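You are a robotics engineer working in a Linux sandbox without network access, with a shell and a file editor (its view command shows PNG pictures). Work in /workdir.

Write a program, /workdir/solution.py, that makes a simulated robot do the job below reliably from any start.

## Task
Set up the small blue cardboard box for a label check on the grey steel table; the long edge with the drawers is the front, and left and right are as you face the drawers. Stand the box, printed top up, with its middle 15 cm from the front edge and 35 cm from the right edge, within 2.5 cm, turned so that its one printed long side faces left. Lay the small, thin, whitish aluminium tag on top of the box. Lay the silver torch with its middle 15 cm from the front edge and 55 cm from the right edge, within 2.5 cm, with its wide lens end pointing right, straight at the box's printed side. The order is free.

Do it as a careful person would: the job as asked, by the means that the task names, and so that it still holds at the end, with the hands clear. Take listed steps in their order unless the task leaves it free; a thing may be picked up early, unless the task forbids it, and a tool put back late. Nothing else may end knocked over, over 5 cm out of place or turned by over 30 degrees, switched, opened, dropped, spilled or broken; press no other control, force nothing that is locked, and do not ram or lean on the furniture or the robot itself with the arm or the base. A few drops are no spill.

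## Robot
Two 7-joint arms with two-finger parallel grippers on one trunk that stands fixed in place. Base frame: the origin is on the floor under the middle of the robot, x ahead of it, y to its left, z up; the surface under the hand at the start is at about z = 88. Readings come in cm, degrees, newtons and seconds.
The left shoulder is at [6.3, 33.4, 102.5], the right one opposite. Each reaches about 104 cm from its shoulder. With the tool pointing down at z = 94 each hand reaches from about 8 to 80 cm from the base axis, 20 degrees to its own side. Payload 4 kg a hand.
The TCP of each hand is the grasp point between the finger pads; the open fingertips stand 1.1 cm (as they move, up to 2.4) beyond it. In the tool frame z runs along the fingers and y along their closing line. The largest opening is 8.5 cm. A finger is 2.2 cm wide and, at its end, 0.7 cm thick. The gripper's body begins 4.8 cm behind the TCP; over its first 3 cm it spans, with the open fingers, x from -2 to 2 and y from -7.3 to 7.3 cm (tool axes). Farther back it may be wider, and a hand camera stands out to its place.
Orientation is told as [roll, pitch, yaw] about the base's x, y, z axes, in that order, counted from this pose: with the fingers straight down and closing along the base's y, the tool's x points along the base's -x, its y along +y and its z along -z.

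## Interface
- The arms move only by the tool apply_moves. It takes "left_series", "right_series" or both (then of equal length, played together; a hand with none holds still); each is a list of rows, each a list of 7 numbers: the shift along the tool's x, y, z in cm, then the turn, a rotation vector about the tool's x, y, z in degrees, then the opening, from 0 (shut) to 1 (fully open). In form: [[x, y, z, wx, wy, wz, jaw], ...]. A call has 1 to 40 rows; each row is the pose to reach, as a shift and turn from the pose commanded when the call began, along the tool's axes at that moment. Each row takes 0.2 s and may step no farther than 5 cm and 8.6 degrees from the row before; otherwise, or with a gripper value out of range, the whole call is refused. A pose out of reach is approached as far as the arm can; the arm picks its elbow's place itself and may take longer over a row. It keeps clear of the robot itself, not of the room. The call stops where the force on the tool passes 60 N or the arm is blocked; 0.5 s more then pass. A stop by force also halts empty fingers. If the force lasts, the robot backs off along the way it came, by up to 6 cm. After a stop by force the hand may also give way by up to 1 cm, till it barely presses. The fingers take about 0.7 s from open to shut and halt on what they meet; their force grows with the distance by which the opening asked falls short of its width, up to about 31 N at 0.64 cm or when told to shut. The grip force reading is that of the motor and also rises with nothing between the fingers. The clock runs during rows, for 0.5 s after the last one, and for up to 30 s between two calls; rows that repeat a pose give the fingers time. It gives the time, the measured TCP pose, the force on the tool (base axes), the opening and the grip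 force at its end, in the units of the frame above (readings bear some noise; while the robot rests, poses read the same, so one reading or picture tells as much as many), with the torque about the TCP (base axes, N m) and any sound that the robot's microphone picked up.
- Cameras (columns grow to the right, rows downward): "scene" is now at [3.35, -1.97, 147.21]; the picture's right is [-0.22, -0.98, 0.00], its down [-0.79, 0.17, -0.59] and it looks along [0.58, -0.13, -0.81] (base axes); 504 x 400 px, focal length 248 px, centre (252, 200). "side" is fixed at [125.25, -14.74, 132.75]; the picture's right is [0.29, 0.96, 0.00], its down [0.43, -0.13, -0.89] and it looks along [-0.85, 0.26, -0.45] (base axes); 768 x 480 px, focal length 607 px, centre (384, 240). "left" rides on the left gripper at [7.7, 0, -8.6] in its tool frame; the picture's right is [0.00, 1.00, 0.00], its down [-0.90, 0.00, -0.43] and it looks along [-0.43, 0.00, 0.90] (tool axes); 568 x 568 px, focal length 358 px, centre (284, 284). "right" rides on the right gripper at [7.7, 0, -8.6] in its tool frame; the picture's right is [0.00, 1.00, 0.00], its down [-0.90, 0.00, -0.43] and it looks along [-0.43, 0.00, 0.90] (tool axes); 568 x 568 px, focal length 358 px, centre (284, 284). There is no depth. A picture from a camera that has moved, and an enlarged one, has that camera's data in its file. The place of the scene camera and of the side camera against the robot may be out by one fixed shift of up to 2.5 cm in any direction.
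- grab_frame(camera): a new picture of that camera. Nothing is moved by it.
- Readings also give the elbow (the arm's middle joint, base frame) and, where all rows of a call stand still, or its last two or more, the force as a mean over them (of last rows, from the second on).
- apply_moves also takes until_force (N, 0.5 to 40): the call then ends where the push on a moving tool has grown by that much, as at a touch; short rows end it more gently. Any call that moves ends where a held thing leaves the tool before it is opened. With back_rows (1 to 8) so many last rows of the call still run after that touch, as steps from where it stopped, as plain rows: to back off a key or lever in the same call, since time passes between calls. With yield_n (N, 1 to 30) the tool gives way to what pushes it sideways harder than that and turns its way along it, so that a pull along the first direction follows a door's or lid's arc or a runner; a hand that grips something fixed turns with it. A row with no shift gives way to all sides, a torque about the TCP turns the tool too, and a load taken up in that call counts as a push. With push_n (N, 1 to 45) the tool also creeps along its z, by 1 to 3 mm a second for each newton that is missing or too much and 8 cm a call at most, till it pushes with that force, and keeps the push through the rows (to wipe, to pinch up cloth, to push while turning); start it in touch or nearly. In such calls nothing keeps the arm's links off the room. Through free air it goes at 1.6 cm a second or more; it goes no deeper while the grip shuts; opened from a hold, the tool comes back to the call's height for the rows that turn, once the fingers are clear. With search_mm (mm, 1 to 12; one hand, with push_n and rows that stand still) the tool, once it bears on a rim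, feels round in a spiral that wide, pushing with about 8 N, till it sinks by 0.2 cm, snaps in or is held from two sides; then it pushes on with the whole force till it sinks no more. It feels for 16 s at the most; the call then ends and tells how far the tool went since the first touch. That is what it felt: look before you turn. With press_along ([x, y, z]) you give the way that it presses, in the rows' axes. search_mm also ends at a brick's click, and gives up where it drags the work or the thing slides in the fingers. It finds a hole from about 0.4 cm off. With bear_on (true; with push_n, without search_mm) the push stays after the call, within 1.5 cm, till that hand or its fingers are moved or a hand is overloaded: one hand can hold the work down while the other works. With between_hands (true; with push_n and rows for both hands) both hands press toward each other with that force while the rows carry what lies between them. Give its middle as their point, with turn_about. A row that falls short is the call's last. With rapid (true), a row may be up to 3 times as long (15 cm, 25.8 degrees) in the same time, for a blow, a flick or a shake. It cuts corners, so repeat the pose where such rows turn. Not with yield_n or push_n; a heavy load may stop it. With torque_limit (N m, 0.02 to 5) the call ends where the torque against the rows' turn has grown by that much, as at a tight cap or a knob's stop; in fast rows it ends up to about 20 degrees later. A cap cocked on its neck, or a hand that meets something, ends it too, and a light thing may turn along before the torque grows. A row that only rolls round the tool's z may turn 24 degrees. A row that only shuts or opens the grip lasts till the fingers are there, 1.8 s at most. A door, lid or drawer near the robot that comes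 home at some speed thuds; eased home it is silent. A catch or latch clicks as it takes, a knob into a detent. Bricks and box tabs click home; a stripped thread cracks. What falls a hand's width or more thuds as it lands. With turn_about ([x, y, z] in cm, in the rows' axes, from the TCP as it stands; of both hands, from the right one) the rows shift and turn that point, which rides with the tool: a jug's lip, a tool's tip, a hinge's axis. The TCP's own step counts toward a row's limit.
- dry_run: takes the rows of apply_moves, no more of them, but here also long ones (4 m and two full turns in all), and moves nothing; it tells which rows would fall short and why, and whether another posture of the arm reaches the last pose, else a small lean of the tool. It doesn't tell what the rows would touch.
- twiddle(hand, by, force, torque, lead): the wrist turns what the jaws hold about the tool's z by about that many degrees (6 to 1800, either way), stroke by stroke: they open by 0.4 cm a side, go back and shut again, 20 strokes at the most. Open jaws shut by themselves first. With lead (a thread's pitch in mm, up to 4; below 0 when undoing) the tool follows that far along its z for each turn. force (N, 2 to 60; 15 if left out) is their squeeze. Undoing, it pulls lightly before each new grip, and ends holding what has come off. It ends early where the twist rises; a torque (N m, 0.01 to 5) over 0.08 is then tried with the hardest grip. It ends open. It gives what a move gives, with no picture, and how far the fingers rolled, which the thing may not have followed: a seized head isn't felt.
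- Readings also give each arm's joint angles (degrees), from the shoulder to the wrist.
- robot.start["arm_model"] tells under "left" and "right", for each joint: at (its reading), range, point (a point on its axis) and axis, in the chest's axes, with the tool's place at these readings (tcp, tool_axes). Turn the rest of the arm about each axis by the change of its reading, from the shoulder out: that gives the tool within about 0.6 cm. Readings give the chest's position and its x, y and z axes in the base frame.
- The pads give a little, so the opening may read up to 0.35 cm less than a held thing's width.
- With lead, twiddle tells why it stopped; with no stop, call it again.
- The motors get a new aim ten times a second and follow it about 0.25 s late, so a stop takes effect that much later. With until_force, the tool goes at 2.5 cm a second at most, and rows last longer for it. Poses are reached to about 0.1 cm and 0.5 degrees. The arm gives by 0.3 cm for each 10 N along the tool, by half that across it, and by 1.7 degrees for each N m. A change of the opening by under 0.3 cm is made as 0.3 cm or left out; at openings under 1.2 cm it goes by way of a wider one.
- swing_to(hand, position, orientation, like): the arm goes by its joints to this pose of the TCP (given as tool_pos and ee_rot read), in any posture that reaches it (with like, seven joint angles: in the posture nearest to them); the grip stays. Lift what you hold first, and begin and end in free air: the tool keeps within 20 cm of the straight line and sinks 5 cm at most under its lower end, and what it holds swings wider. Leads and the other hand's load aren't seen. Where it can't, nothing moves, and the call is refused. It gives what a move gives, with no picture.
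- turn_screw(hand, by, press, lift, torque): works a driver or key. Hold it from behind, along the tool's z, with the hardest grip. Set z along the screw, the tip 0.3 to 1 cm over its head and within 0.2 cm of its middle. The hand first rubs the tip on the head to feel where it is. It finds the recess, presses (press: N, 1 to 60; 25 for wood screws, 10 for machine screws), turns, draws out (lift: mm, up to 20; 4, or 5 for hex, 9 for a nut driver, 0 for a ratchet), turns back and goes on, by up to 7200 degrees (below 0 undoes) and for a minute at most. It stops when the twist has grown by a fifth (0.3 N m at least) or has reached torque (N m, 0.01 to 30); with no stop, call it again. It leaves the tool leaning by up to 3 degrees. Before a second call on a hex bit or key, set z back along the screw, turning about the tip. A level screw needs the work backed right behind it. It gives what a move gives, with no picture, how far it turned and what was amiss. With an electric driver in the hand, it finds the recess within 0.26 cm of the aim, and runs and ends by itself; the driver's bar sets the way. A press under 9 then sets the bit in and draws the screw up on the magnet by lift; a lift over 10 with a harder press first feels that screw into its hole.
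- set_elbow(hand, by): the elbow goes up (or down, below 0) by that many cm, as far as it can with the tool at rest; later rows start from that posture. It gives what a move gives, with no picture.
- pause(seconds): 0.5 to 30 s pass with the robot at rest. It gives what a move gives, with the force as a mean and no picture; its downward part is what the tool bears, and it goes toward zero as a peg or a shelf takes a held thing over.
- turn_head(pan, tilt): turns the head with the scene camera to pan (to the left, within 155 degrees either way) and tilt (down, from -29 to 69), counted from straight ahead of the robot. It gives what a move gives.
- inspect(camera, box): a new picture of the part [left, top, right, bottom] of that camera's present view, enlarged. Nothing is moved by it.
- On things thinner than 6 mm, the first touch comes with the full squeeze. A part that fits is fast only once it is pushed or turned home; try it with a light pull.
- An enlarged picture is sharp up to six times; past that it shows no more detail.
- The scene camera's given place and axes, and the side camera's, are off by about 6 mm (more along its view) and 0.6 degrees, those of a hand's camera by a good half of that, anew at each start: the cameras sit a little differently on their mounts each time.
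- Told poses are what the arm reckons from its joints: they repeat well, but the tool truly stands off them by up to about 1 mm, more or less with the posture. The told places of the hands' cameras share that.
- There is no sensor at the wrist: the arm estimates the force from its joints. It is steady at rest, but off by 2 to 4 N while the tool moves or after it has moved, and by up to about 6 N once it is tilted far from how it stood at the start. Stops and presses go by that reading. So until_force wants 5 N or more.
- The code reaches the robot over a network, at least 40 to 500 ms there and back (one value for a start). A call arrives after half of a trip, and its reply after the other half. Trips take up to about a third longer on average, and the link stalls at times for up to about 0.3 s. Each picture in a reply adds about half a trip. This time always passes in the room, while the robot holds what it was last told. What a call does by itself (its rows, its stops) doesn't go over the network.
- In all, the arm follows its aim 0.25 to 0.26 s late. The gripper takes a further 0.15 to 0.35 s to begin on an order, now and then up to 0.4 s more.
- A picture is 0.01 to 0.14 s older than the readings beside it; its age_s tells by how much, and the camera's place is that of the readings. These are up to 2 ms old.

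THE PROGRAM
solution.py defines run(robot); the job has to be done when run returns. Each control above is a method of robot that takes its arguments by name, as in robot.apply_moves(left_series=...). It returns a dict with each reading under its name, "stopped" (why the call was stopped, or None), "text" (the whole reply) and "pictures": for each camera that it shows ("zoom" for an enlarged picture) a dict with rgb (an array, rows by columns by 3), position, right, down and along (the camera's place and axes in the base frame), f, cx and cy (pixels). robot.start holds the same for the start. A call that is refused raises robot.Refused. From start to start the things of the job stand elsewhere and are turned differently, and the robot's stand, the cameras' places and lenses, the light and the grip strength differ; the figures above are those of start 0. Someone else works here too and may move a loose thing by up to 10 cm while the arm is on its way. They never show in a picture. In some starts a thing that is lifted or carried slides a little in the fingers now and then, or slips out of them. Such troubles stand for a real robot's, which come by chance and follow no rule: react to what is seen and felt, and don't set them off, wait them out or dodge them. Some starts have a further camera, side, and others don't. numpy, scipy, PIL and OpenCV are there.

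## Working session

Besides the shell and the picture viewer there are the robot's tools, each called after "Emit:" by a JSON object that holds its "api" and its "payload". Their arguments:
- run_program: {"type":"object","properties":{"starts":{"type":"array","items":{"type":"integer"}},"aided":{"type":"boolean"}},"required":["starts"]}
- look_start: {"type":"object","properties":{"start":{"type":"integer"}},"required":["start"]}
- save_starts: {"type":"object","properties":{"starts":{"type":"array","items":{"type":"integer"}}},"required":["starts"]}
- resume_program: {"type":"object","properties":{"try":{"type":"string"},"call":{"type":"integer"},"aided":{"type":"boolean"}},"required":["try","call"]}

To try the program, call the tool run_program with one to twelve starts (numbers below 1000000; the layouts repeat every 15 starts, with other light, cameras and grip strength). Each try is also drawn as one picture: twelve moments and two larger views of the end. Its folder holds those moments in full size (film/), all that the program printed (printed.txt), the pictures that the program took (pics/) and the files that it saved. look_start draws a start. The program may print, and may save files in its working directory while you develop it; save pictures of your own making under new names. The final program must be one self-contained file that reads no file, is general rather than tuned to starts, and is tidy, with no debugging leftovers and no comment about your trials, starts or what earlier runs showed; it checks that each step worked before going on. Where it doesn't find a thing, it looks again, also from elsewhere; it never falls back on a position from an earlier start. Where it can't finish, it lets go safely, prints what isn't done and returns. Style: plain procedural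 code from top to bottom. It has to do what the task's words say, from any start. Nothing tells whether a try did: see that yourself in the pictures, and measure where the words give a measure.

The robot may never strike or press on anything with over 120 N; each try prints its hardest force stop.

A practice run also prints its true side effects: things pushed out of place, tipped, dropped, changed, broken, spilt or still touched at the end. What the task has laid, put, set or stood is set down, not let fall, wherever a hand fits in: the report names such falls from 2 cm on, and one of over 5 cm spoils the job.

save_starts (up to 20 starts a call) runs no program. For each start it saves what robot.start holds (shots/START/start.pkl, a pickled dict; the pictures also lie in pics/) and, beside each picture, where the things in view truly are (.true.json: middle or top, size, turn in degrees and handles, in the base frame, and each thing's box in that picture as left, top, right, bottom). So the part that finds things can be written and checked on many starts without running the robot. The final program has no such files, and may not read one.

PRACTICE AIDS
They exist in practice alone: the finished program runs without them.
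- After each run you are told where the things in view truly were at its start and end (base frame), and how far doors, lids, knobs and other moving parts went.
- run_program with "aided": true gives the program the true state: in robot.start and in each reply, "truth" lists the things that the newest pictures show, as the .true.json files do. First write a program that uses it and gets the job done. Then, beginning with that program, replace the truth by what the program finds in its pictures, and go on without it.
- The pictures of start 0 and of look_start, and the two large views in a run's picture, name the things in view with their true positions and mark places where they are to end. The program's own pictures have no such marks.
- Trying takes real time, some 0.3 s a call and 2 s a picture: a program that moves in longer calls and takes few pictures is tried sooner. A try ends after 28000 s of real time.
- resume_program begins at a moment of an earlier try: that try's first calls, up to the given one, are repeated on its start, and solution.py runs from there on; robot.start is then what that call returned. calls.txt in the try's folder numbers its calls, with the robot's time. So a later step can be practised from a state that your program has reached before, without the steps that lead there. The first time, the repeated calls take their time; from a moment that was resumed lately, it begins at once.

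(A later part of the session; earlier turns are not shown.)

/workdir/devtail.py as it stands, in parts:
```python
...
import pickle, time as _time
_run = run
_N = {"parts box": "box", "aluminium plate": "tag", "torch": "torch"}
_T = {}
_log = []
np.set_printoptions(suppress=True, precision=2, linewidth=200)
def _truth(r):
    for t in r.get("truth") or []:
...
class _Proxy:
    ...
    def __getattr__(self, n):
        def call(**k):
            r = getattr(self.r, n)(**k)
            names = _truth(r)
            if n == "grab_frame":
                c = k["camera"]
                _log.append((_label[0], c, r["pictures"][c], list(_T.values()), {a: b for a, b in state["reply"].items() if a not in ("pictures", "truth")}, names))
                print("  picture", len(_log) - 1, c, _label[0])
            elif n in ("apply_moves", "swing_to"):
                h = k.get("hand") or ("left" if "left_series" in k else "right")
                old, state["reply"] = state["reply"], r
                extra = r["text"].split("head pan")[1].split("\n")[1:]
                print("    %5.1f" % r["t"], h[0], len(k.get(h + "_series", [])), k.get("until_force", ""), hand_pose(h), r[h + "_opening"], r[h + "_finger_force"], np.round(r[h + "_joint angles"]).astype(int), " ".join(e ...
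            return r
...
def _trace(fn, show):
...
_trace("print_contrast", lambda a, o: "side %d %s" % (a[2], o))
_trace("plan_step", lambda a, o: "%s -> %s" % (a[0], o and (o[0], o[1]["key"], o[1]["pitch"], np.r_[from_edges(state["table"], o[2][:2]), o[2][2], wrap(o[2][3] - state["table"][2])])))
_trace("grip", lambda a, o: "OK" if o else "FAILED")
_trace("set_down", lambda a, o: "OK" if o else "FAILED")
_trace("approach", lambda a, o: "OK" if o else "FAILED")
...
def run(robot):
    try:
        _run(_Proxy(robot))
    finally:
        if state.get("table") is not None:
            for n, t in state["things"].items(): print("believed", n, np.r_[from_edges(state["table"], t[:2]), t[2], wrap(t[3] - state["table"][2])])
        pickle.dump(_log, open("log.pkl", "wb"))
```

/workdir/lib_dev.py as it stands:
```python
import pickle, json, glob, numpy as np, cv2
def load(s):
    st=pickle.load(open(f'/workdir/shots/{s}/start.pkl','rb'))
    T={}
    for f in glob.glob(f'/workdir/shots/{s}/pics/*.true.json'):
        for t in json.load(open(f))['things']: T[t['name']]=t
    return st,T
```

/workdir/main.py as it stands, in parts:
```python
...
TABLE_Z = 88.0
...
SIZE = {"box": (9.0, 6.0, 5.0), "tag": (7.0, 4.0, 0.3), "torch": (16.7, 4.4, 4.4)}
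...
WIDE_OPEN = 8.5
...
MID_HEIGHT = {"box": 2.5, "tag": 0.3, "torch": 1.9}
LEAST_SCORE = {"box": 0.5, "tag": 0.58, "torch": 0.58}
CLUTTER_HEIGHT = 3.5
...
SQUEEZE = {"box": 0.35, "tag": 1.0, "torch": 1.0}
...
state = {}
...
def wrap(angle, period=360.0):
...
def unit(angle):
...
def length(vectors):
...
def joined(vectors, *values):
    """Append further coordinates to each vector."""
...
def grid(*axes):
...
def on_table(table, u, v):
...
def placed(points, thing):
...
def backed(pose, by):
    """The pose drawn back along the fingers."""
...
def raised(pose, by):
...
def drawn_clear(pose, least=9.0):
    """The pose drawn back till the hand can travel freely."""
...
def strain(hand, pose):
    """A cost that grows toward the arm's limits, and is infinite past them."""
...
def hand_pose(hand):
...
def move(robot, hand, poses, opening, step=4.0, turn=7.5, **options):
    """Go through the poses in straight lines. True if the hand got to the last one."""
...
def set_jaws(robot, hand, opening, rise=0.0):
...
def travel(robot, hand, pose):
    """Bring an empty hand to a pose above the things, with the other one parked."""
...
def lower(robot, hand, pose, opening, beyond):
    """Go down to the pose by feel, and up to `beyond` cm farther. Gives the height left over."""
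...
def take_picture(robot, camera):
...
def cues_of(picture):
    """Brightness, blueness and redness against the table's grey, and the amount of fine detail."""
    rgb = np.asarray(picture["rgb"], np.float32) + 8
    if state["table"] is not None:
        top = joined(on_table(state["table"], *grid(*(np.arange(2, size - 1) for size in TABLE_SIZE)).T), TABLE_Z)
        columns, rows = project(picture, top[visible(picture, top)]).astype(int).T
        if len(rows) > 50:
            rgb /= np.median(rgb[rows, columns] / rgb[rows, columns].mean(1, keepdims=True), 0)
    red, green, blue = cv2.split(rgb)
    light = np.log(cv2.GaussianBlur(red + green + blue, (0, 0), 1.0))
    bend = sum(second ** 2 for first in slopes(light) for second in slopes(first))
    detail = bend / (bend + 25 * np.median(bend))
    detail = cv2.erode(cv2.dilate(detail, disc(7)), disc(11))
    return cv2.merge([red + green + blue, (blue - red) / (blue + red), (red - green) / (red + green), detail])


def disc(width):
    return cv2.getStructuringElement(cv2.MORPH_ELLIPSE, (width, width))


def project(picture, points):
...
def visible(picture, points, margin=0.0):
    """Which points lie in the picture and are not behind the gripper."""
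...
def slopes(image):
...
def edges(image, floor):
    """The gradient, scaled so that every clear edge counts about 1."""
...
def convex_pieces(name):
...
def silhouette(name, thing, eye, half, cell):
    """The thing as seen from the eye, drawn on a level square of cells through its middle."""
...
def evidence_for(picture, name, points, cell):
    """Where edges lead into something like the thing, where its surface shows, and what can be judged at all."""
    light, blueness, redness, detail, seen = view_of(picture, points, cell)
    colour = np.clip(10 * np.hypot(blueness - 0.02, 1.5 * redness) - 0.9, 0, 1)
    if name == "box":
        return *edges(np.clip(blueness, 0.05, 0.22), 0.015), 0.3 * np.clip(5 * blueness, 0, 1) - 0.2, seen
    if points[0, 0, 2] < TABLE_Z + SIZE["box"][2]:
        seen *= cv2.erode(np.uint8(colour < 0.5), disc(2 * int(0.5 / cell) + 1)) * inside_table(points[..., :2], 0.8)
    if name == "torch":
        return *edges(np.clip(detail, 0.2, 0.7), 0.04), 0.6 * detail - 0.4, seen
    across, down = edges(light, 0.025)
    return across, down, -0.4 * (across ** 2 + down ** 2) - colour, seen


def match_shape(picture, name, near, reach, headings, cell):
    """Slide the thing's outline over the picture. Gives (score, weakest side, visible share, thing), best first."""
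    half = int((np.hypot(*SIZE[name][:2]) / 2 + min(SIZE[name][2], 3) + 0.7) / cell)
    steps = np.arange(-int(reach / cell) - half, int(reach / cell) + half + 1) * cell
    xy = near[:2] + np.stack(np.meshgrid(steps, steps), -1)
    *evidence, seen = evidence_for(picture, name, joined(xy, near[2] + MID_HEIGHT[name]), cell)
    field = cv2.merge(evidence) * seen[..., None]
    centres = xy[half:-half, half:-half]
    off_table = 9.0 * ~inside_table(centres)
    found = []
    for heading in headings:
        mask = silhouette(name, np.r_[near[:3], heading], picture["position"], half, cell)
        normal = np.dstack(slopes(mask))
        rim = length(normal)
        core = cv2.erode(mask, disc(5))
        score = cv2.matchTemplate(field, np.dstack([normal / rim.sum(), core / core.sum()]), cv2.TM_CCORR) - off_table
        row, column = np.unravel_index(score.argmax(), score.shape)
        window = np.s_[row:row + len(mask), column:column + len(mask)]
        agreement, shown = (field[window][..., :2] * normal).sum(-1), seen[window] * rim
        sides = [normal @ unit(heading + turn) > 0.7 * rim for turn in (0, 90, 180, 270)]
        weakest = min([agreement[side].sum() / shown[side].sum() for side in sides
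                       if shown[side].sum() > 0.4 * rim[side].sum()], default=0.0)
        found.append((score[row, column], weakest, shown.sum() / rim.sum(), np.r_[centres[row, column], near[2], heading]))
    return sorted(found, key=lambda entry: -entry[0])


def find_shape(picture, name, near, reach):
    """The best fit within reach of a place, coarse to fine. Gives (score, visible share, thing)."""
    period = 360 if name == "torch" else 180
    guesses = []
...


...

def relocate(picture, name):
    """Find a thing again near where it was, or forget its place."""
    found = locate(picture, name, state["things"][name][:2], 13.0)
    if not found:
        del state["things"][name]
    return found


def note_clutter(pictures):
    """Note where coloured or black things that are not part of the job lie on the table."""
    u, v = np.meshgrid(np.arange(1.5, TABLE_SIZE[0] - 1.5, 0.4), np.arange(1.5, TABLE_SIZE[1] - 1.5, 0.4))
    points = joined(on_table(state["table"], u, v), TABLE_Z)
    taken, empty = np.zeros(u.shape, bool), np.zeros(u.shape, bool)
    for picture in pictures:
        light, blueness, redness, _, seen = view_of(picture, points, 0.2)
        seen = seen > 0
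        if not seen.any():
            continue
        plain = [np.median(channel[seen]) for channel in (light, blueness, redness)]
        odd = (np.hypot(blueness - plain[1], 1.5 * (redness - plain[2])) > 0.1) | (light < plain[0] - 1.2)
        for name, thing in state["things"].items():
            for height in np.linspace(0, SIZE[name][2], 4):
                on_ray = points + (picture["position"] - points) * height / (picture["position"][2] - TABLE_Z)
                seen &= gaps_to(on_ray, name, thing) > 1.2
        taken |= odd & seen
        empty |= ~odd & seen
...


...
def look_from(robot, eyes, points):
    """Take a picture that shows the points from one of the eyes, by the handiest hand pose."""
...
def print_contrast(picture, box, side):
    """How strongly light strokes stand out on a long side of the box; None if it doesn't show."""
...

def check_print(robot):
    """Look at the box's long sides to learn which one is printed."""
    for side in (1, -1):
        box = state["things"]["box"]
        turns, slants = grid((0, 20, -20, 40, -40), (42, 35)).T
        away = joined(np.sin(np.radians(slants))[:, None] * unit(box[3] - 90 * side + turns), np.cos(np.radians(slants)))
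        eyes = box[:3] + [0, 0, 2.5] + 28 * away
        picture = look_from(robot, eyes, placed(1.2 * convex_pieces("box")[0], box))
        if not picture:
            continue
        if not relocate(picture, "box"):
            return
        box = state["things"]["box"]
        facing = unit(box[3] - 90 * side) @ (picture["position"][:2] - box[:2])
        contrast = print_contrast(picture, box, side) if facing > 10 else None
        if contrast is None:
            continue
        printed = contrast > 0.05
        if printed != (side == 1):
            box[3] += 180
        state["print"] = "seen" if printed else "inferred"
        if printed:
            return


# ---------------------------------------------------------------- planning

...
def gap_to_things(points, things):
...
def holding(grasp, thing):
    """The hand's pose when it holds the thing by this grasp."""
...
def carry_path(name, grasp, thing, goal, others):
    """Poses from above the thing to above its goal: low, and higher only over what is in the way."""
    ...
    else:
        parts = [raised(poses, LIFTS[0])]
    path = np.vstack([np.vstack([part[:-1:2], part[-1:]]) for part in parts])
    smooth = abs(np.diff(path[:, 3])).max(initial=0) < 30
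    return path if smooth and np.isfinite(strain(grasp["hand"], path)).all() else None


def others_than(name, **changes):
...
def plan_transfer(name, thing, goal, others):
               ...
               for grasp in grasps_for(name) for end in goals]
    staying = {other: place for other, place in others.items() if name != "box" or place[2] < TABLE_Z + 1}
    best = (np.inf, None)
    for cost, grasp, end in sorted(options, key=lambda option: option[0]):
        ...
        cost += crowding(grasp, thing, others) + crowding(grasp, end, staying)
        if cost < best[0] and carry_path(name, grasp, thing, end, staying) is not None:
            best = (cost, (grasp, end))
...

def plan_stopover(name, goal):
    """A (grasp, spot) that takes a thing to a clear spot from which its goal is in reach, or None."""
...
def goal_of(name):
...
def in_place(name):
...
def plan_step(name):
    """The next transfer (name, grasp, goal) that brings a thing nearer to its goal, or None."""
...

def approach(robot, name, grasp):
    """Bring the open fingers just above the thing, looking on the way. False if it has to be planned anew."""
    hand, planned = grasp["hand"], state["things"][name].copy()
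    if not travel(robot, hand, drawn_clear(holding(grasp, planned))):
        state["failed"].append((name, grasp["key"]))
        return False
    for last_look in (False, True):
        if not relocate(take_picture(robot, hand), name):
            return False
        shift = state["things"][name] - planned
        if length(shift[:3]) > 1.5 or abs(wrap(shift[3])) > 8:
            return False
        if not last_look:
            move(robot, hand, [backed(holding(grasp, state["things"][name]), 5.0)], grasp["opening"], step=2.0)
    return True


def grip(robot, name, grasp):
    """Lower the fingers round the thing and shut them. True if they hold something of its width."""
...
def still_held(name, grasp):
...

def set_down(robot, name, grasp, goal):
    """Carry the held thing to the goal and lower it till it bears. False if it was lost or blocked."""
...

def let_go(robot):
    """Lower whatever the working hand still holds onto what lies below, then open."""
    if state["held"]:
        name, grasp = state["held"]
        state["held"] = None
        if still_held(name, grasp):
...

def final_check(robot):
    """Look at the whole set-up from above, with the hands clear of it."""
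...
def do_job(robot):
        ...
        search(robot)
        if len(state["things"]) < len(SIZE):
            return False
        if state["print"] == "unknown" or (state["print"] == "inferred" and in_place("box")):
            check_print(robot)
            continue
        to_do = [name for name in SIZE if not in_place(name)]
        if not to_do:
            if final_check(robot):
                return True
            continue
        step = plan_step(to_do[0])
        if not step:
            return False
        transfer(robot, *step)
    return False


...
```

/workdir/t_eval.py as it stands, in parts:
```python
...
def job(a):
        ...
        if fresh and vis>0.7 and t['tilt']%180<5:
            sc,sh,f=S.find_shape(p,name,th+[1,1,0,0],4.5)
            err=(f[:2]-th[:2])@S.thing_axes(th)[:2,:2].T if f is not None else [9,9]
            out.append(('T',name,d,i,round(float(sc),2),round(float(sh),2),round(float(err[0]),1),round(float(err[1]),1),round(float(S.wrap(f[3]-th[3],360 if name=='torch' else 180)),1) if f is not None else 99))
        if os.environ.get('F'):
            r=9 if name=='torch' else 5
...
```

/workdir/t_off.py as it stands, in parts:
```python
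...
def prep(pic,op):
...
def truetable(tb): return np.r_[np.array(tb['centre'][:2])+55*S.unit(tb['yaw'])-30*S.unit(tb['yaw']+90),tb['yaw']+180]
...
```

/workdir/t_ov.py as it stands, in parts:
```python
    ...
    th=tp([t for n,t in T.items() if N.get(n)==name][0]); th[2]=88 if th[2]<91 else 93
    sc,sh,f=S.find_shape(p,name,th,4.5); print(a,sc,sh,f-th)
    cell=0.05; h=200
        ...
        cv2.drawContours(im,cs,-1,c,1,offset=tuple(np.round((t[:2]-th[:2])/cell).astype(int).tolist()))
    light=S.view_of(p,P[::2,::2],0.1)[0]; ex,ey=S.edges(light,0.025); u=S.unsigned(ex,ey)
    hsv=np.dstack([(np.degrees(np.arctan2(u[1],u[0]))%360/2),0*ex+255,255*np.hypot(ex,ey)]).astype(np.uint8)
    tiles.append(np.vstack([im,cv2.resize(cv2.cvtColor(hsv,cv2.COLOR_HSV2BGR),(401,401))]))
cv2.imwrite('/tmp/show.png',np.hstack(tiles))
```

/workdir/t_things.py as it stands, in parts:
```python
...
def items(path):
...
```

```bash
cd /workdir && python - <<'E'
s=open('main.py').read()
old=s[s.index('    light = np.log(cv2.GaussianBlur(red + green + blue, (0, 0), 1.0))'):s.index('    return cv2.merge([red + green + blue, (blue')]
s=s.replace(old,'''    shrink = min((picture["position"][2] - TABLE_Z) / 30, 1.0)
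    light = cv2.resize(red + green + blue, None, fx=shrink, fy=shrink, interpolation=cv2.INTER_AREA)
    light = np.log(cv2.GaussianBlur(light, (0, 0), 0.9))
    bend = sum(second ** 2 for first in slopes(light) for second in slopes(first))
    detail = cv2.erode(cv2.dilate(bend / (bend + 25 * np.median(bend)), disc(7)), disc(11))
    detail = cv2.resize(detail, red.shape[::-1])
''')
open('main.py','w').write(s)
t=open('t_ov.py').read()
a=t.index("    light=S.view_of"); b=t.index("cv2.imwrite")
t=t[:a]+'''    ex,ey,fill,seen=S.evidence_for(p,name,P[::2,::2],0.1)
    hsv=np.dstack([(np.degrees(np.arctan2(ey,ex))%360/2),0*ex+255,255*np.hypot(ex,ey)]).astype(np.uint8)
    v=cv2.cvtColor(hsv,cv2.COLOR_HSV2BGR); v=np.maximum(v,np.uint8(np.clip(200*(fill+0.4),0,255))[...,None]); v[seen==0]//=3
    tiles.append(np.vstack([im,cv2.resize(v,(401,401))]))
'''+t[b:]
open('t_ov.py','w').write(t)
E
N=torch F=1 python t_eval.py runs/003_start0 runs/003_start2 runs/005_start0 runs/005_start6; python t_ov.py torch 003_start2:23 003_start0:12 005_start0:15 003_start0:23
```

```text
torch 25 scores pct [0.44 0.5  0.6  0.71] err pct [0.32 0.75 1.13] ang [  0.8   1.5 180. ]
  low  ('003_start0', 12, 0.44, 0.87, -0.2, -0.3, 1.5) ('005_start0', 8, 0.47, 0.82, 0.8, -0.8, -180.0) ('003_start0', 21, 0.6, 1.0, -0.3, -0.2, 0.0) ('003_start0', 23, 0.6, 1.0, -0.4, -0.3, 0.8) ('003_start2', 32, 0.6, 0.76, -0.6, -0.1, 0.2) ('005_start0', 11, 0.6, 1.0, -0.3, -0.2, 0.8)
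  err  ('005_start0', 8, 0.47, 0.82, 0.8, -0.8, -180.0) ('005_start6', 2, 0.93, 1.0, -0.8, -0.0, 0.8) ('005_start6', 11, 0.84, 1.0, -0.5, -0.6, 0.8)
  false ('005_start0', 1, 0.42, 0.69, 12.0, 37.0) ('003_start0', 32, 0.33, 0.62, 56.0, 4.0) ('005_start6', 41, 0.32, 0.62, 57.0, 38.0) ('003_start0', 29, 0.31, 0.66, 56.0, 3.0) ('005_start6', 11, 0.3, 0.63, 57.0, 38.0) ('003_start0', 30, 0.29, 0.65, 57.0, 4.0)
003_start2:23 0.8413355350494385 1.0 [  0.2    0.15   0.   361.5 ]
003_start0:12 0.4410445661787233 0.866143 [ -0.36  -0.03   0.   361.5 ]
005_start0:15 0.669499280106161 0.71879727 [  0.1   0.    0.  360. ]
003_start0:23 0.6 1.0 [ -0.5    0.1    0.   360.75]
```

View /tmp/show.png

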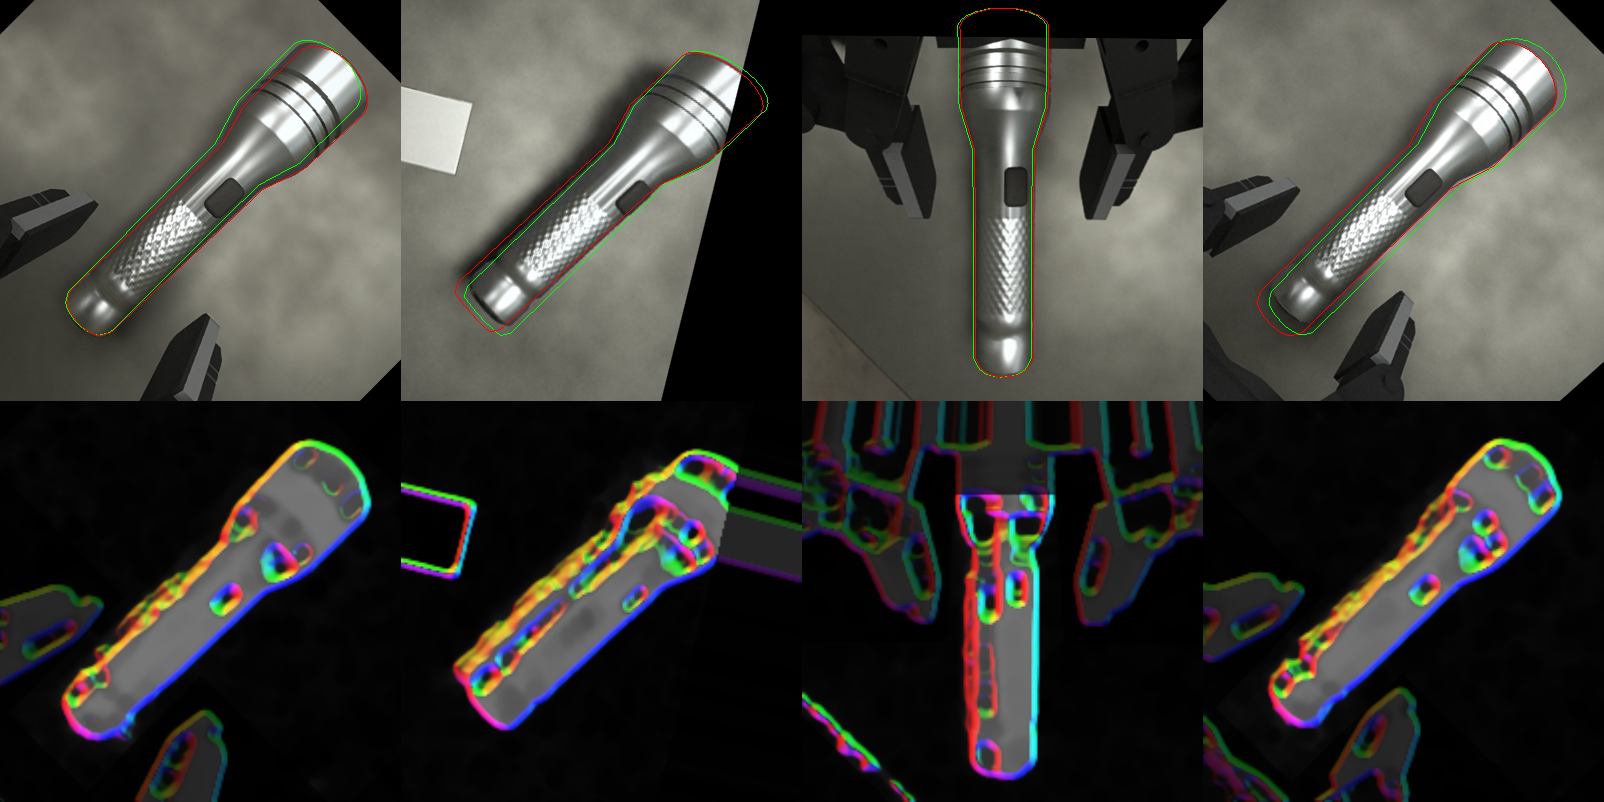

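```bash
cd /workdir && python - <<'E'
s=open('main.py').read()
s=s.replace('disc(7)), disc(11))','disc(11)), disc(15))')
a=s.index('def find_shape('); b=s.index('def relocate(')
s=s[:a]+'''def find_shape(picture, name, near, reach, headings):
    """The best fit within reach of a place, coarse to fine. Gives (score, visible share, thing)."""
    period = 360 if name == "torch" else 180
    guesses = []
    for score, _, _, thing in match_shape(picture, name, near, reach, headings, 0.25):
        if score > 0.15 and all(length(thing[:2] - other[:2]) > 3 or abs(wrap(thing[3] - other[3], period)) > 25
                                for other in guesses):
            guesses.append(thing)
    best = (0.0, 0.0, None)
    for thing in guesses[:3]:
        fine = np.clip(length(picture["position"] - thing[:3]) / 280, 0.13 if name == "torch" else 0.1, 0.18)
        thing = match_shape(picture, name, thing, 2.0, thing[3] + np.arange(-9, 10, 3), 0.2)[0][3]
        score, weakest, share, thing = match_shape(picture, name, thing, 0.7, thing[3] + np.linspace(-3, 3, 9), fine)[0]
        score = min(score / max(share, 0.7), weakest + WEAK_SIDE_ALLOWANCE[name])
        if score > best[0]:
            best = (score, share, thing)
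    return best


def locate(picture, name, around, reach):
    """Look for a thing on the table, and for the tag on the box too. Notes it and gives True if it shows."""
    things, near = state["things"], np.r_[around, TABLE_Z]
    fits = [find_shape(picture, name, near, reach, range(0, 360 if name == "torch" else 180, 6))]
    if name == "tag" and "box" in things:
        fits.append(find_shape(picture, name, goal_of("tag"), 4.5, range(0, 180, 6)))
    if name == "torch" and fits[0][1] < 0.9:
        # Only a whole torch shows for sure which end is its lens.
        if name not in things:
            return False
        fits = [find_shape(picture, name, near, reach, things[name][3] + np.arange(-60, 61, 6))]
    score, share, thing = max(fits, key=lambda fit: fit[0])
    if score < LEAST_SCORE[name] or share < 0.6:
        return False
    if name != "torch" and name in things:
        thing[3] = things[name][3] + wrap(thing[3] - things[name][3], 180)
    if name == "box" and (name not in things or abs(thing[3] - things[name][3]) > 45):
        state["print"] = "unknown"
    things[name] = thing
    return True


'''+s[b:]
s=s.replace('LEAST_SCORE = {"box": 0.5, "tag": 0.58, "torch": 0.58}','LEAST_SCORE = {"box": 0.6, "tag": 0.55, "torch": 0.55}\nWEAK_SIDE_ALLOWANCE = {"box": 0.6, "tag": 0.15, "torch": 0.7}')
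open('main.py','w').write(s)
t=open('t_eval.py').read()
t=t.replace("S.find_shape(p,name,th+[1,1,0,0],4.5)","S.find_shape(p,name,th+[1,1,0,0],4.5,H)").replace("88],32)","88],32,H)")
t=t.replace("        fresh=","        H=range(0,360 if name=='torch' else 180,6)\n        fresh=")
t=t.replace("        if os.environ.get('F'):","""            if name=='torch' and sh>=0.9:
                out.append(('M',name,d,i,round(float(sc-S.find_shape(p,name,th,4.5,th[3]+180+np.arange(-12,13,6))[0]),2)))
        if os.environ.get('F'):""")
t+="""        m=[r[2:] for r in R if r[:2]==('M',n)]
        if m: print('  flip margin',*sorted(m,key=lambda r:r[2])[:K])
"""
open('t_eval.py','w').write(t)
t=open('t_ov.py').read().replace("S.find_shape(p,name,th,4.5)","S.find_shape(p,name,th,4.5,range(0,360,6))"); open('t_ov.py','w').write(t)
E
N=torch,tag F=1 python t_eval.py runs/003_start0 runs/003_start2 runs/005_start0 runs/005_start6
```

```text
torch 25 scores pct [0.53 0.64 0.73 0.86] err pct [0.32 0.71 1.13] ang [  0.8   0.8 180. ]
  low  ('005_start0', 8, 0.53, 0.81, 0.8, -0.8, -180.0) ('003_start0', 12, 0.62, 0.87, -0.2, -0.3, 0.8) ('003_start0', 21, 0.7, 1.0, -0.4, -0.2, 0.0) ('003_start0', 23, 0.7, 1.0, -0.4, -0.2, 0.8) ('005_start0', 11, 0.7, 1.0, -0.5, -0.2, 0.8) ('005_start0', 12, 0.7, 1.0, -0.4, -0.2, 0.0)
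  err  ('005_start0', 8, 0.53, 0.81, 0.8, -0.8, -180.0) ('005_start6', 2, 0.89, 1.0, -0.8, -0.0, 0.8) ('005_start6', 11, 0.86, 1.0, -0.5, -0.5, 0.8)
  false ('005_start0', 1, 0.47, 0.68, 12.0, 37.0) ('003_start0', 30, 0.43, 0.65, 57.0, 4.0) ('003_start0', 29, 0.39, 0.66, 56.0, 3.0) ('003_start0', 32, 0.39, 0.63, 57.0, 4.0) ('005_start0', 14, 0.34, 0.73, 58.0, 6.0) ('005_start6', 41, 0.34, 0.62, 57.0, 38.0)
  flip margin ('003_start0', 23, 0.04) ('005_start0', 11, 0.09) ('003_start0', 21, 0.12) ('005_start0', 12, 0.14) ('005_start6', 11, 0.18) ('005_start6', 41, 0.19)
tag 24 scores pct [0.46 0.66 0.79 0.9 ] err pct [0.3  0.68 0.85] ang [0.4 1.  1.8]
  low  ('003_start0', 29, 0.46, 1.0, 0.1, 0.3, -1.8) ('003_start0', 30, 0.64, 0.9, -0.2, 0.0, -1.8) ('003_start0', 14, 0.75, 1.0, -0.2, 0.2, -0.5) ('003_start0', 21, 0.76, 0.67, -0.3, -0.1, 0.5) ('005_start0', 9, 0.76, 1.0, -0.2, 0.2, -0.5) ('005_start6', 10, 0.77, 0.6, -0.2, 0.7, -0.5)
  err  ('005_start6', 6, 0.93, 1.0, 0.3, -0.8, 1.0) ('005_start6', 10, 0.77, 0.6, -0.2, 0.7, -0.5) ('005_start6', 38, 0.83, 0.64, -0.0, 0.7, -0.5)
  false ('005_start6', 11, 0.51, 1.0, 55.0, 34.0) ('005_start6', 41, 0.5, 1.0, 55.0, 34.0) ('005_start6', 1, 0.46, 0.96, 5.0, 34.0) ('005_start6', 4, 0.45, 0.78, 31.0, 3.0) ('003_start2', 32, 0.44, 0.61, 48.0, 7.0) ('005_start0', 9, 0.43, 1.0, 58.0, 18.0)
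```

```bash
cd /workdir && sed -i 's/"tag": 0.15, "torch": 0.7}/"tag": 0.15, "torch": 1.0}/' main.py && cat > t_at.py <<'E'
import main as S, numpy as np, pickle, sys, cv2
from t_off import prep, truetable, tp, N
name=sys.argv[1]; tiles=[]
for a in sys.argv[2:]:
    d,i,u,v=a.split(':'); e=pickle.load(open(f'runs/{d}/log.pkl','rb'))[int(i)]
    T={t['name']:t for t in e[3]}; S.state['table']=truetable(T['marking out table'])
    p=prep(e[2],e[4][e[1]+'_opening']); p['cues']=S.cues_of(p)
    th=np.r_[S.on_table(S.state['table'],float(u),float(v)),88,0]
    sc,sh,f=S.find_shape(p,name,th,2,range(0,360,6)); print(a,sc,sh,S.match_shape(p,name,f,0.3,[f[3]],0.1)[0][:3])
    cell=0.05; h=200
    st=np.arange(-h,h+1)*cell; xy=th[:2]+np.stack(np.meshgrid(st,st),-1)
    P=S.joined(xy,th[2]+S.MID_HEIGHT[name])
    im=cv2.remap(p['rgb'],S.project(p,P),None,cv2.INTER_LINEAR)[...,::-1].clip(0,255).astype(np.uint8).copy()
    m=S.silhouette(name,f,p['position'],h,cell); cs,_=cv2.findContours((m>.5).astype(np.uint8),0,1)
    cv2.drawContours(im,cs,-1,(0,0,255),1,offset=tuple(np.round((f[:2]-th[:2])/cell).astype(int).tolist()))
    tiles.append(im)
cv2.imwrite('/tmp/show.png',np.hstack(tiles))
E
python t_at.py tag 005_start6:11:55:34 005_start6:1:5:34 005_start0:9:58:18 003_start0:29:42:13
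```

```text
005_start6:11:55:34 0.5104299783706665 1.0 (np.float64(0.4323732256889343), np.float32(0.25910592), np.float32(1.0))
005_start6:1:5:34 0.4620947068851326 0.96312845 (np.float64(0.3796702027320862), np.float32(0.28330252), np.float32(0.93667156))
005_start0:9:58:18 0.4157534 1.0 (np.float64(0.4301091432571411), np.float32(0.26574656), np.float32(1.0))
003_start0:29:42:13 0.4461291 1.0 (np.float64(0.6094307899475098), np.float32(0.28961778), np.float32(1.0))
```

View /tmp/show.png

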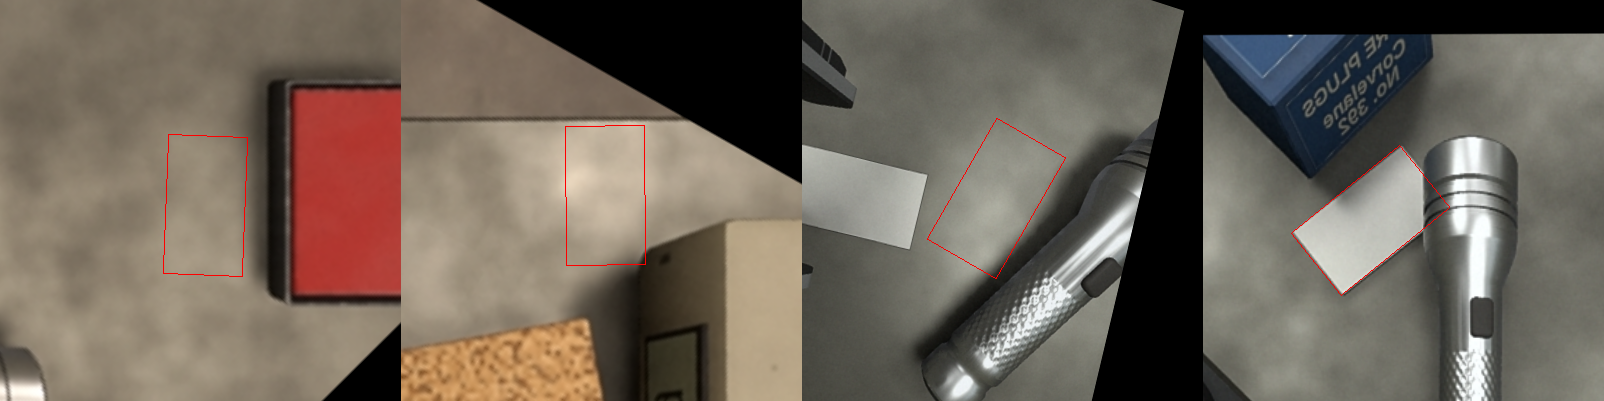

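```bash
cd /workdir && python - <<'E'
s=open('main.py').read()
s=s.replace('''    detail = cv2.erode(cv2.dilate(bend / (bend + 25 * np.median(bend)), disc(11)), disc(15))
    detail = cv2.resize(detail, red.shape[::-1])
    return cv2.merge([red + green + blue, (blue - red) / (blue + red), (red - green) / (red + green), detail])
''','''    detail = cv2.resize(bend / (bend + 25 * np.median(bend)), red.shape[::-1])
    return cv2.merge([red + green + blue, (blue - red) / (blue + red), (red - green) / (red + green), detail])
''')
s=s.replace('''def disc(width):
    return cv2.getStructuringElement(cv2.MORPH_ELLIPSE, (width, width))''','''def disc(radius):
    return cv2.getStructuringElement(cv2.MORPH_ELLIPSE, (2 * round(radius) + 1,) * 2)''')
s=s.replace('disc(2 * int(0.5 / cell) + 1)','disc(0.5 / cell)').replace('cv2.erode(mask, disc(5))','cv2.erode(mask, disc(2))')
s=s.replace('''        return *edges(np.clip(detail, 0.2, 0.7), 0.04), 0.6 * detail - 0.4, seen
    across, down = edges(light, 0.025)
''','''        body = cv2.erode(cv2.dilate(detail, disc(0.5 / cell)), disc(0.7 / cell))
        return *edges(np.clip(body, 0.2, 0.7), 0.03), 0.6 * body - 0.4, seen
    across, down = edges(light, 0.025) * np.clip(3 * detail - 0.2, 0, 1)
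''')
open('main.py','w').write(s)
E
N=torch,tag F=1 python t_eval.py runs/003_start0 runs/003_start2 runs/005_start0 runs/005_start6
```

```text
torch 25 scores pct [0.72 0.75 0.79 0.83] err pct [0.28 0.62 0.8 ] ang [0.8 0.9 1.5]
  low  ('003_start0', 12, 0.72, 0.86, -0.1, -0.2, 1.5) ('003_start0', 29, 0.75, 1.0, -0.1, -0.2, 0.0) ('005_start6', 11, 0.76, 1.0, -0.5, -0.6, 0.8) ('005_start0', 13, 0.77, 1.0, -0.2, -0.2, 0.0) ('005_start6', 41, 0.77, 1.0, -0.5, -0.5, 0.8) ('003_start0', 23, 0.79, 1.0, -0.3, -0.2, 0.8)
  err  ('005_start6', 2, 0.85, 1.0, -0.8, 0.0, 0.8) ('005_start6', 11, 0.76, 1.0, -0.5, -0.6, 0.8) ('005_start6', 41, 0.77, 1.0, -0.5, -0.5, 0.8)
  false ('005_start0', 1, 0.47, 0.7, 12.0, 37.0) ('003_start0', 30, 0.41, 0.64, 57.0, 4.0) ('003_start0', 32, 0.39, 0.63, 57.0, 4.0) ('003_start0', 29, 0.35, 0.66, 56.0, 3.0) ('005_start0', 14, 0.32, 0.73, 58.0, 6.0) ('005_start0', 15, 0.31, 0.72, 58.0, 6.0)
  flip margin ('005_start6', 11, 0.14) ('005_start6', 41, 0.17) ('003_start0', 23, 0.24) ('005_start6', 2, 0.26) ('003_start0', 21, 0.28) ('005_start0', 11, 0.28)
tag 23 scores pct [0.44 0.74 0.84 0.92] err pct [0.28 0.63 0.85] ang [0.5 1.  1.8]
  low  ('003_start0', 29, 0.44, 1.0, 0.1, 0.2, -1.0) ('003_start0', 30, 0.74, 0.9, -0.2, 0.0, -1.8) ('003_start0', 14, 0.79, 1.0, -0.2, 0.2, -0.5) ('005_start0', 8, 0.81, 1.0, -0.2, 0.2, -0.5) ('005_start0', 9, 0.81, 1.0, -0.2, 0.2, -0.5) ('005_start6', 38, 0.82, 0.63, -0.0, 0.7, -0.5)
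  err  ('005_start6', 6, 0.94, 1.0, 0.3, -0.8, 1.0) ('005_start6', 38, 0.82, 0.63, -0.0, 0.7, -0.5) ('005_start6', 9, 0.95, 1.0, -0.2, 0.6, 0.2)
  false ('005_start0', 7, 0.22, 0.72, 63.0, 24.0) ('003_start0', 12, 0.2, 1.0, 57.0, 15.0) ('003_start0', 14, 0.2, 1.0, 57.0, 15.0) ('005_start6', 1, 0.19, 0.95, 5.0, 34.0) ('003_start0', 32, 0.17, 0.77, 51.0, 4.0) ('005_start0', 1, 0.17, 0.99, 14.0, 43.0)
```

```bash
cd /workdir && python - <<'E'
s=open('main.py').read()
def rep(old,new):
    global s
    assert s.count(old)==1,(s.count(old),old)
    s=s.replace(old,new)
def between(a,b,new):
    global s
    i=s.index(a); j=s.index(b,i); s=s[:i]+new+s[j:]
rep('LEAST_SCORE = {"box": 0.6, "tag": 0.55, "torch": 0.55}','LEAST_SCORE = {"box": 0.6, "tag": 0.42, "torch": 0.56}')
rep('"tag": 0.15, "torch": 1.0}','"tag": 0.25, "torch": 1.0}')
# path check only when planning
rep('''    path = np.vstack([np.vstack([part[:-1:2], part[-1:]]) for part in parts])
    smooth = abs(np.diff(path[:, 3])).max(initial=0) < 30
    return path if smooth and np.isfinite(strain(grasp["hand"], path)).all() else None
''','''    return np.vstack([np.vstack([part[:-1:2], part[-1:]]) for part in parts])


def can_follow(hand, path):
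    return abs(np.diff(path[:, 3])).max(initial=0) < 30 and np.isfinite(strain(hand, path)).all()


def left_behind(name, others):
    """The other things, without one that rides along on the box."""
    return {other: place for other, place in others.items() if name != "box" or place[2] < TABLE_Z + 1}
''')
rep('''    staying = {other: place for other, place in others.items() if name != "box" or place[2] < TABLE_Z + 1}
    best = (np.inf, None)''','''    staying = left_behind(name, others)
    best = (np.inf, None)''')
rep('carry_path(name, grasp, thing, end, staying) is not None:','can_follow(grasp["hand"], carry_path(name, grasp, thing, end, staying)):')
between('def relocate(','def note_clutter(','''def relocate(picture, name):
    """Find a thing again near where it was, or forget its place."""
    found = name in state["things"] and locate(picture, name, state["things"][name][:2], 13.0)
    if not found:
        state["things"].pop(name, None)
    return found


def in_full_view(picture, name):
    """Whether the thing's noted place shows whole in the picture, with no other thing in front of it."""
    points = placed(np.vstack(convex_pieces(name)), state["things"][name])
    rays = points + np.linspace(0, 0.4, 21)[:, None, None] * (picture["position"] - points)
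    taller = {other: place for other, place in others_than(name).items() if other != "tag" and name != "box"}
    return visible(picture, points, 12).all() and gap_to_things(rays, taller) > 0.2


def refresh(picture, name):
    """Find a thing again, and every other one whose place the picture shows well."""
    for other in SIZE:
        if other == name or (other in state["things"] and in_full_view(picture, other)):
            relocate(picture, other)
    return name in state["things"]


''')
between('def check_print(','# ---------------------------------------------------------------- planning','''def check_print(robot):
    """Look at the box's long sides to learn which one is printed."""
    for side, turns in ((1, (0, 20, -20, 40, -40)), (-1, (0, 20, -20, 40, -40)), (1, (30, -30)), (-1, (30, -30))):
        box = state["things"]["box"]
        turns, slants = grid(turns, (42, 35)).T
        away = joined(unit(slants)[:, 1:] * unit(box[3] - 90 * side + turns), unit(slants)[:, 0])
        picture = look_from(robot, box[:3] + [0, 0, 2.5] + 28 * away, placed(1.2 * convex_pieces("box")[0], box))
        if not picture:
            continue
        if not refresh(picture, "box"):
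            return
        box = state["things"]["box"]
        facing = unit(box[3] - 90 * side) @ (picture["position"][:2] - box[:2])
        contrast = print_contrast(picture, box, side) if facing > 10 else None
        if contrast is not None:
            printed = contrast > 0.06
            box[3] += 0 if printed == (side == 1) else 180
            state["print"] = "seen"
            return
    if state["print"] == "carried":
        state["print"] = "seen"


''')
between('def approach(','def grip(','''def approach(robot, name, grasp):
    """Bring the open fingers just above the thing, looking on the way. False if it has to be planned anew."""
    hand, planned = grasp["hand"], {other: place.copy() for other, place in state["things"].items()}
    if not travel(robot, hand, drawn_clear(holding(grasp, planned[name]))):
        state["failed"].append((name, grasp["key"]))
        return False
    for last_look in (False, True):
        refresh(take_picture(robot, hand), name)
        for other, place in planned.items():
            shift = state["things"].get(other, place + 99) - place
            if length(shift[:3]) > (1.5 if other == name else 2.5) or abs(wrap(shift[3])) > 8:
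                return False
        if not last_look:
            move(robot, hand, [backed(holding(grasp, state["things"][name]), 5.0)], grasp["opening"], step=2.0)
    return True


''')
between('def set_down(','def final_check(','''def carry(robot, name, grasp, path, end):
    """Take the held thing along the path and lower it to the end pose till it bears. False if lost or blocked."""
    hand, squeeze = grasp["hand"], grasp["width"] - SQUEEZE[name]
    return (move(robot, hand, path[:1], squeeze, step=1.5) and still_held(name, grasp)
            and move(robot, hand, path[1:], squeeze, step=2.5) and still_held(name, grasp)
            and lower(robot, hand, end, squeeze, 0.6) < 1.2)


def set_down(robot, name, grasp, goal):
    """Bring the held thing to its goal, or back if the way is blocked. Notes where it ought to be then."""
    hand, thing = grasp["hand"], state["things"][name]
    path = carry_path(name, grasp, thing, goal, left_behind(name, others_than(name)))
    if carry(robot, name, grasp, path, holding(grasp, goal)):
        thing[:] = goal
    elif still_held(name, grasp):
        state["failed"].append((name, grasp["key"]))
        reached = length((path - hand_pose(hand)) * [1, 1, 1, 0.1, 0]).argmin()
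        carry(robot, name, grasp, path[[reached, *range(reached, -1, -1)]], holding(grasp, thing))
        state["things"] = {name: thing}
    else:
        pose = hand_pose(hand)
        thing[:] = *pose[:2], TABLE_Z, pose[3] - grasp["yaw"]


def let_go(robot):
    """Lower whatever the working hand still holds onto what lies below, then open."""
    (name, grasp), state["held"] = state["held"], None
    pose, lowest = hand_pose(grasp["hand"]), TABLE_Z + grasp["offset"][2]
    if still_held(name, grasp) and not state["reply"]["stopped"] and pose[2] > lowest + 0.7:
        lower(robot, grasp["hand"], raised(pose, lowest - pose[2]), grasp["width"] - SQUEEZE[name], 0.6)
    set_jaws(robot, grasp["hand"], grasp["opening"])


def transfer(robot, name, grasp, goal):
    """Move one thing to a goal and look at how it lies there."""
    hand, riding = grasp["hand"], name == "box" and state["things"].get("tag", goal)[2] > TABLE_Z + 1
    if not approach(robot, name, grasp):
        return
    if grip(robot, name, grasp):
        state["held"] = (name, grasp)
        set_down(robot, name, grasp, goal)
        state["held"] = None
    else:
        state["failed"].append((name, grasp["key"]))
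    set_jaws(robot, hand, grasp["opening"])
    if name == "box" and state["print"] == "seen":
        state["print"] = "carried"
    if riding:
        state["things"]["tag"] = goal_of("tag")
    pose = hand_pose(hand)
    move(robot, hand, [backed(pose, 4.5)], grasp["opening"], step=1.5)
    move(robot, hand, [drawn_clear(pose, 11.0)], WIDE_OPEN)
    refresh(take_picture(robot, hand), name)


''')
rep('''    if still_held(name, grasp) and not state["reply"]["stopped"] and pose[2] > lowest + 0.7:''','''    if still_held(name, grasp) and pose[2] > lowest + 0.7:''')
rep('''        if len(state["things"]) < len(SIZE):
            return False
        if state["print"] == "unknown" or (state["print"] == "inferred" and in_place("box")):
            check_print(robot)
            continue
        to_do = [name for name in SIZE if not in_place(name)]
        if not to_do:
            if final_check(robot):
                return True
            continue
        step = plan_step(to_do[0])
        if not step:
            return False
        transfer(robot, *step)
    return False
''','''        to_do = [name for name in SIZE if name in state["things"] and not in_place(name)]
        if "box" not in state["things"]:
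            return False
        if state["print"] == "unknown" or (state["print"] == "carried" and in_place("box")):
            check_print(robot)
        elif "tag" not in state["things"] and not box_shifted:
            # The tag may be hidden by the box.
            box_shifted = True
            plan = plan_stopover("box", goal_of("box"))
            if plan:
                transfer(robot, "box", *plan)
        elif to_do:
            step = next(filter(None, map(plan_step, to_do)), None)
            if not step:
                return False
            transfer(robot, *step)
        elif final_check(robot):
            return True
    return False
''')
rep('''    note_clutter(pictures)
''','''    note_clutter(pictures)
    box_shifted = False
''')
rep('''    let_go(robot)
    if state["working"]:''','''    if state["held"]:
        let_go(robot)
    if state["working"]:''')
open('main.py','w').write(s)

t=open('devtail.py').read()
t=t.replace('_run = run\n','''_run = run
import builtins, traceback
_lines = []
def print(*a):
    _lines.append(" ".join(str(x) for x in a))
''')
t=t.replace('''_trace("set_down", lambda a, o: "OK" if o else "FAILED")''','''_trace("carry", lambda a, o: "OK" if o else "FAILED")''')
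t=t.replace('''        _run(_Proxy(robot))
    finally:''','''        _run(_Proxy(robot))
        builtins.print(_lines[-1])
    finally:''')
t+='''        open("log.txt", "w").write("\\n".join(_lines) + "\\n")
        builtins.print(" ".join(l.split()[-1] if l[0] == "T" else l.split()[0] + "!" for l in _lines if l.startswith("TRANSFER") or "FAILED" in l), "| slips", sum("left the tool" in l for l in _lines))
'''
t=t.replace('" ".join(extra)[:110]','" ".join(extra).replace("stopped in row","stop").replace("the force on the tool changed by as much as was asked","touch").split("; the commanded")[0][:160]')
t=t.replace('''o[1]["key"], o[1]["pitch"]''','''" ".join(map(str, o[1]["key"])), int(o[1]["pitch"])''')
open('devtail.py','w').write(t)
E
cat main.py devtail.py > solution.py && python -c "import solution" && python -m pyflakes main.py 2>&1 | head
```

```text
python3.13: No module named pyflakes
```

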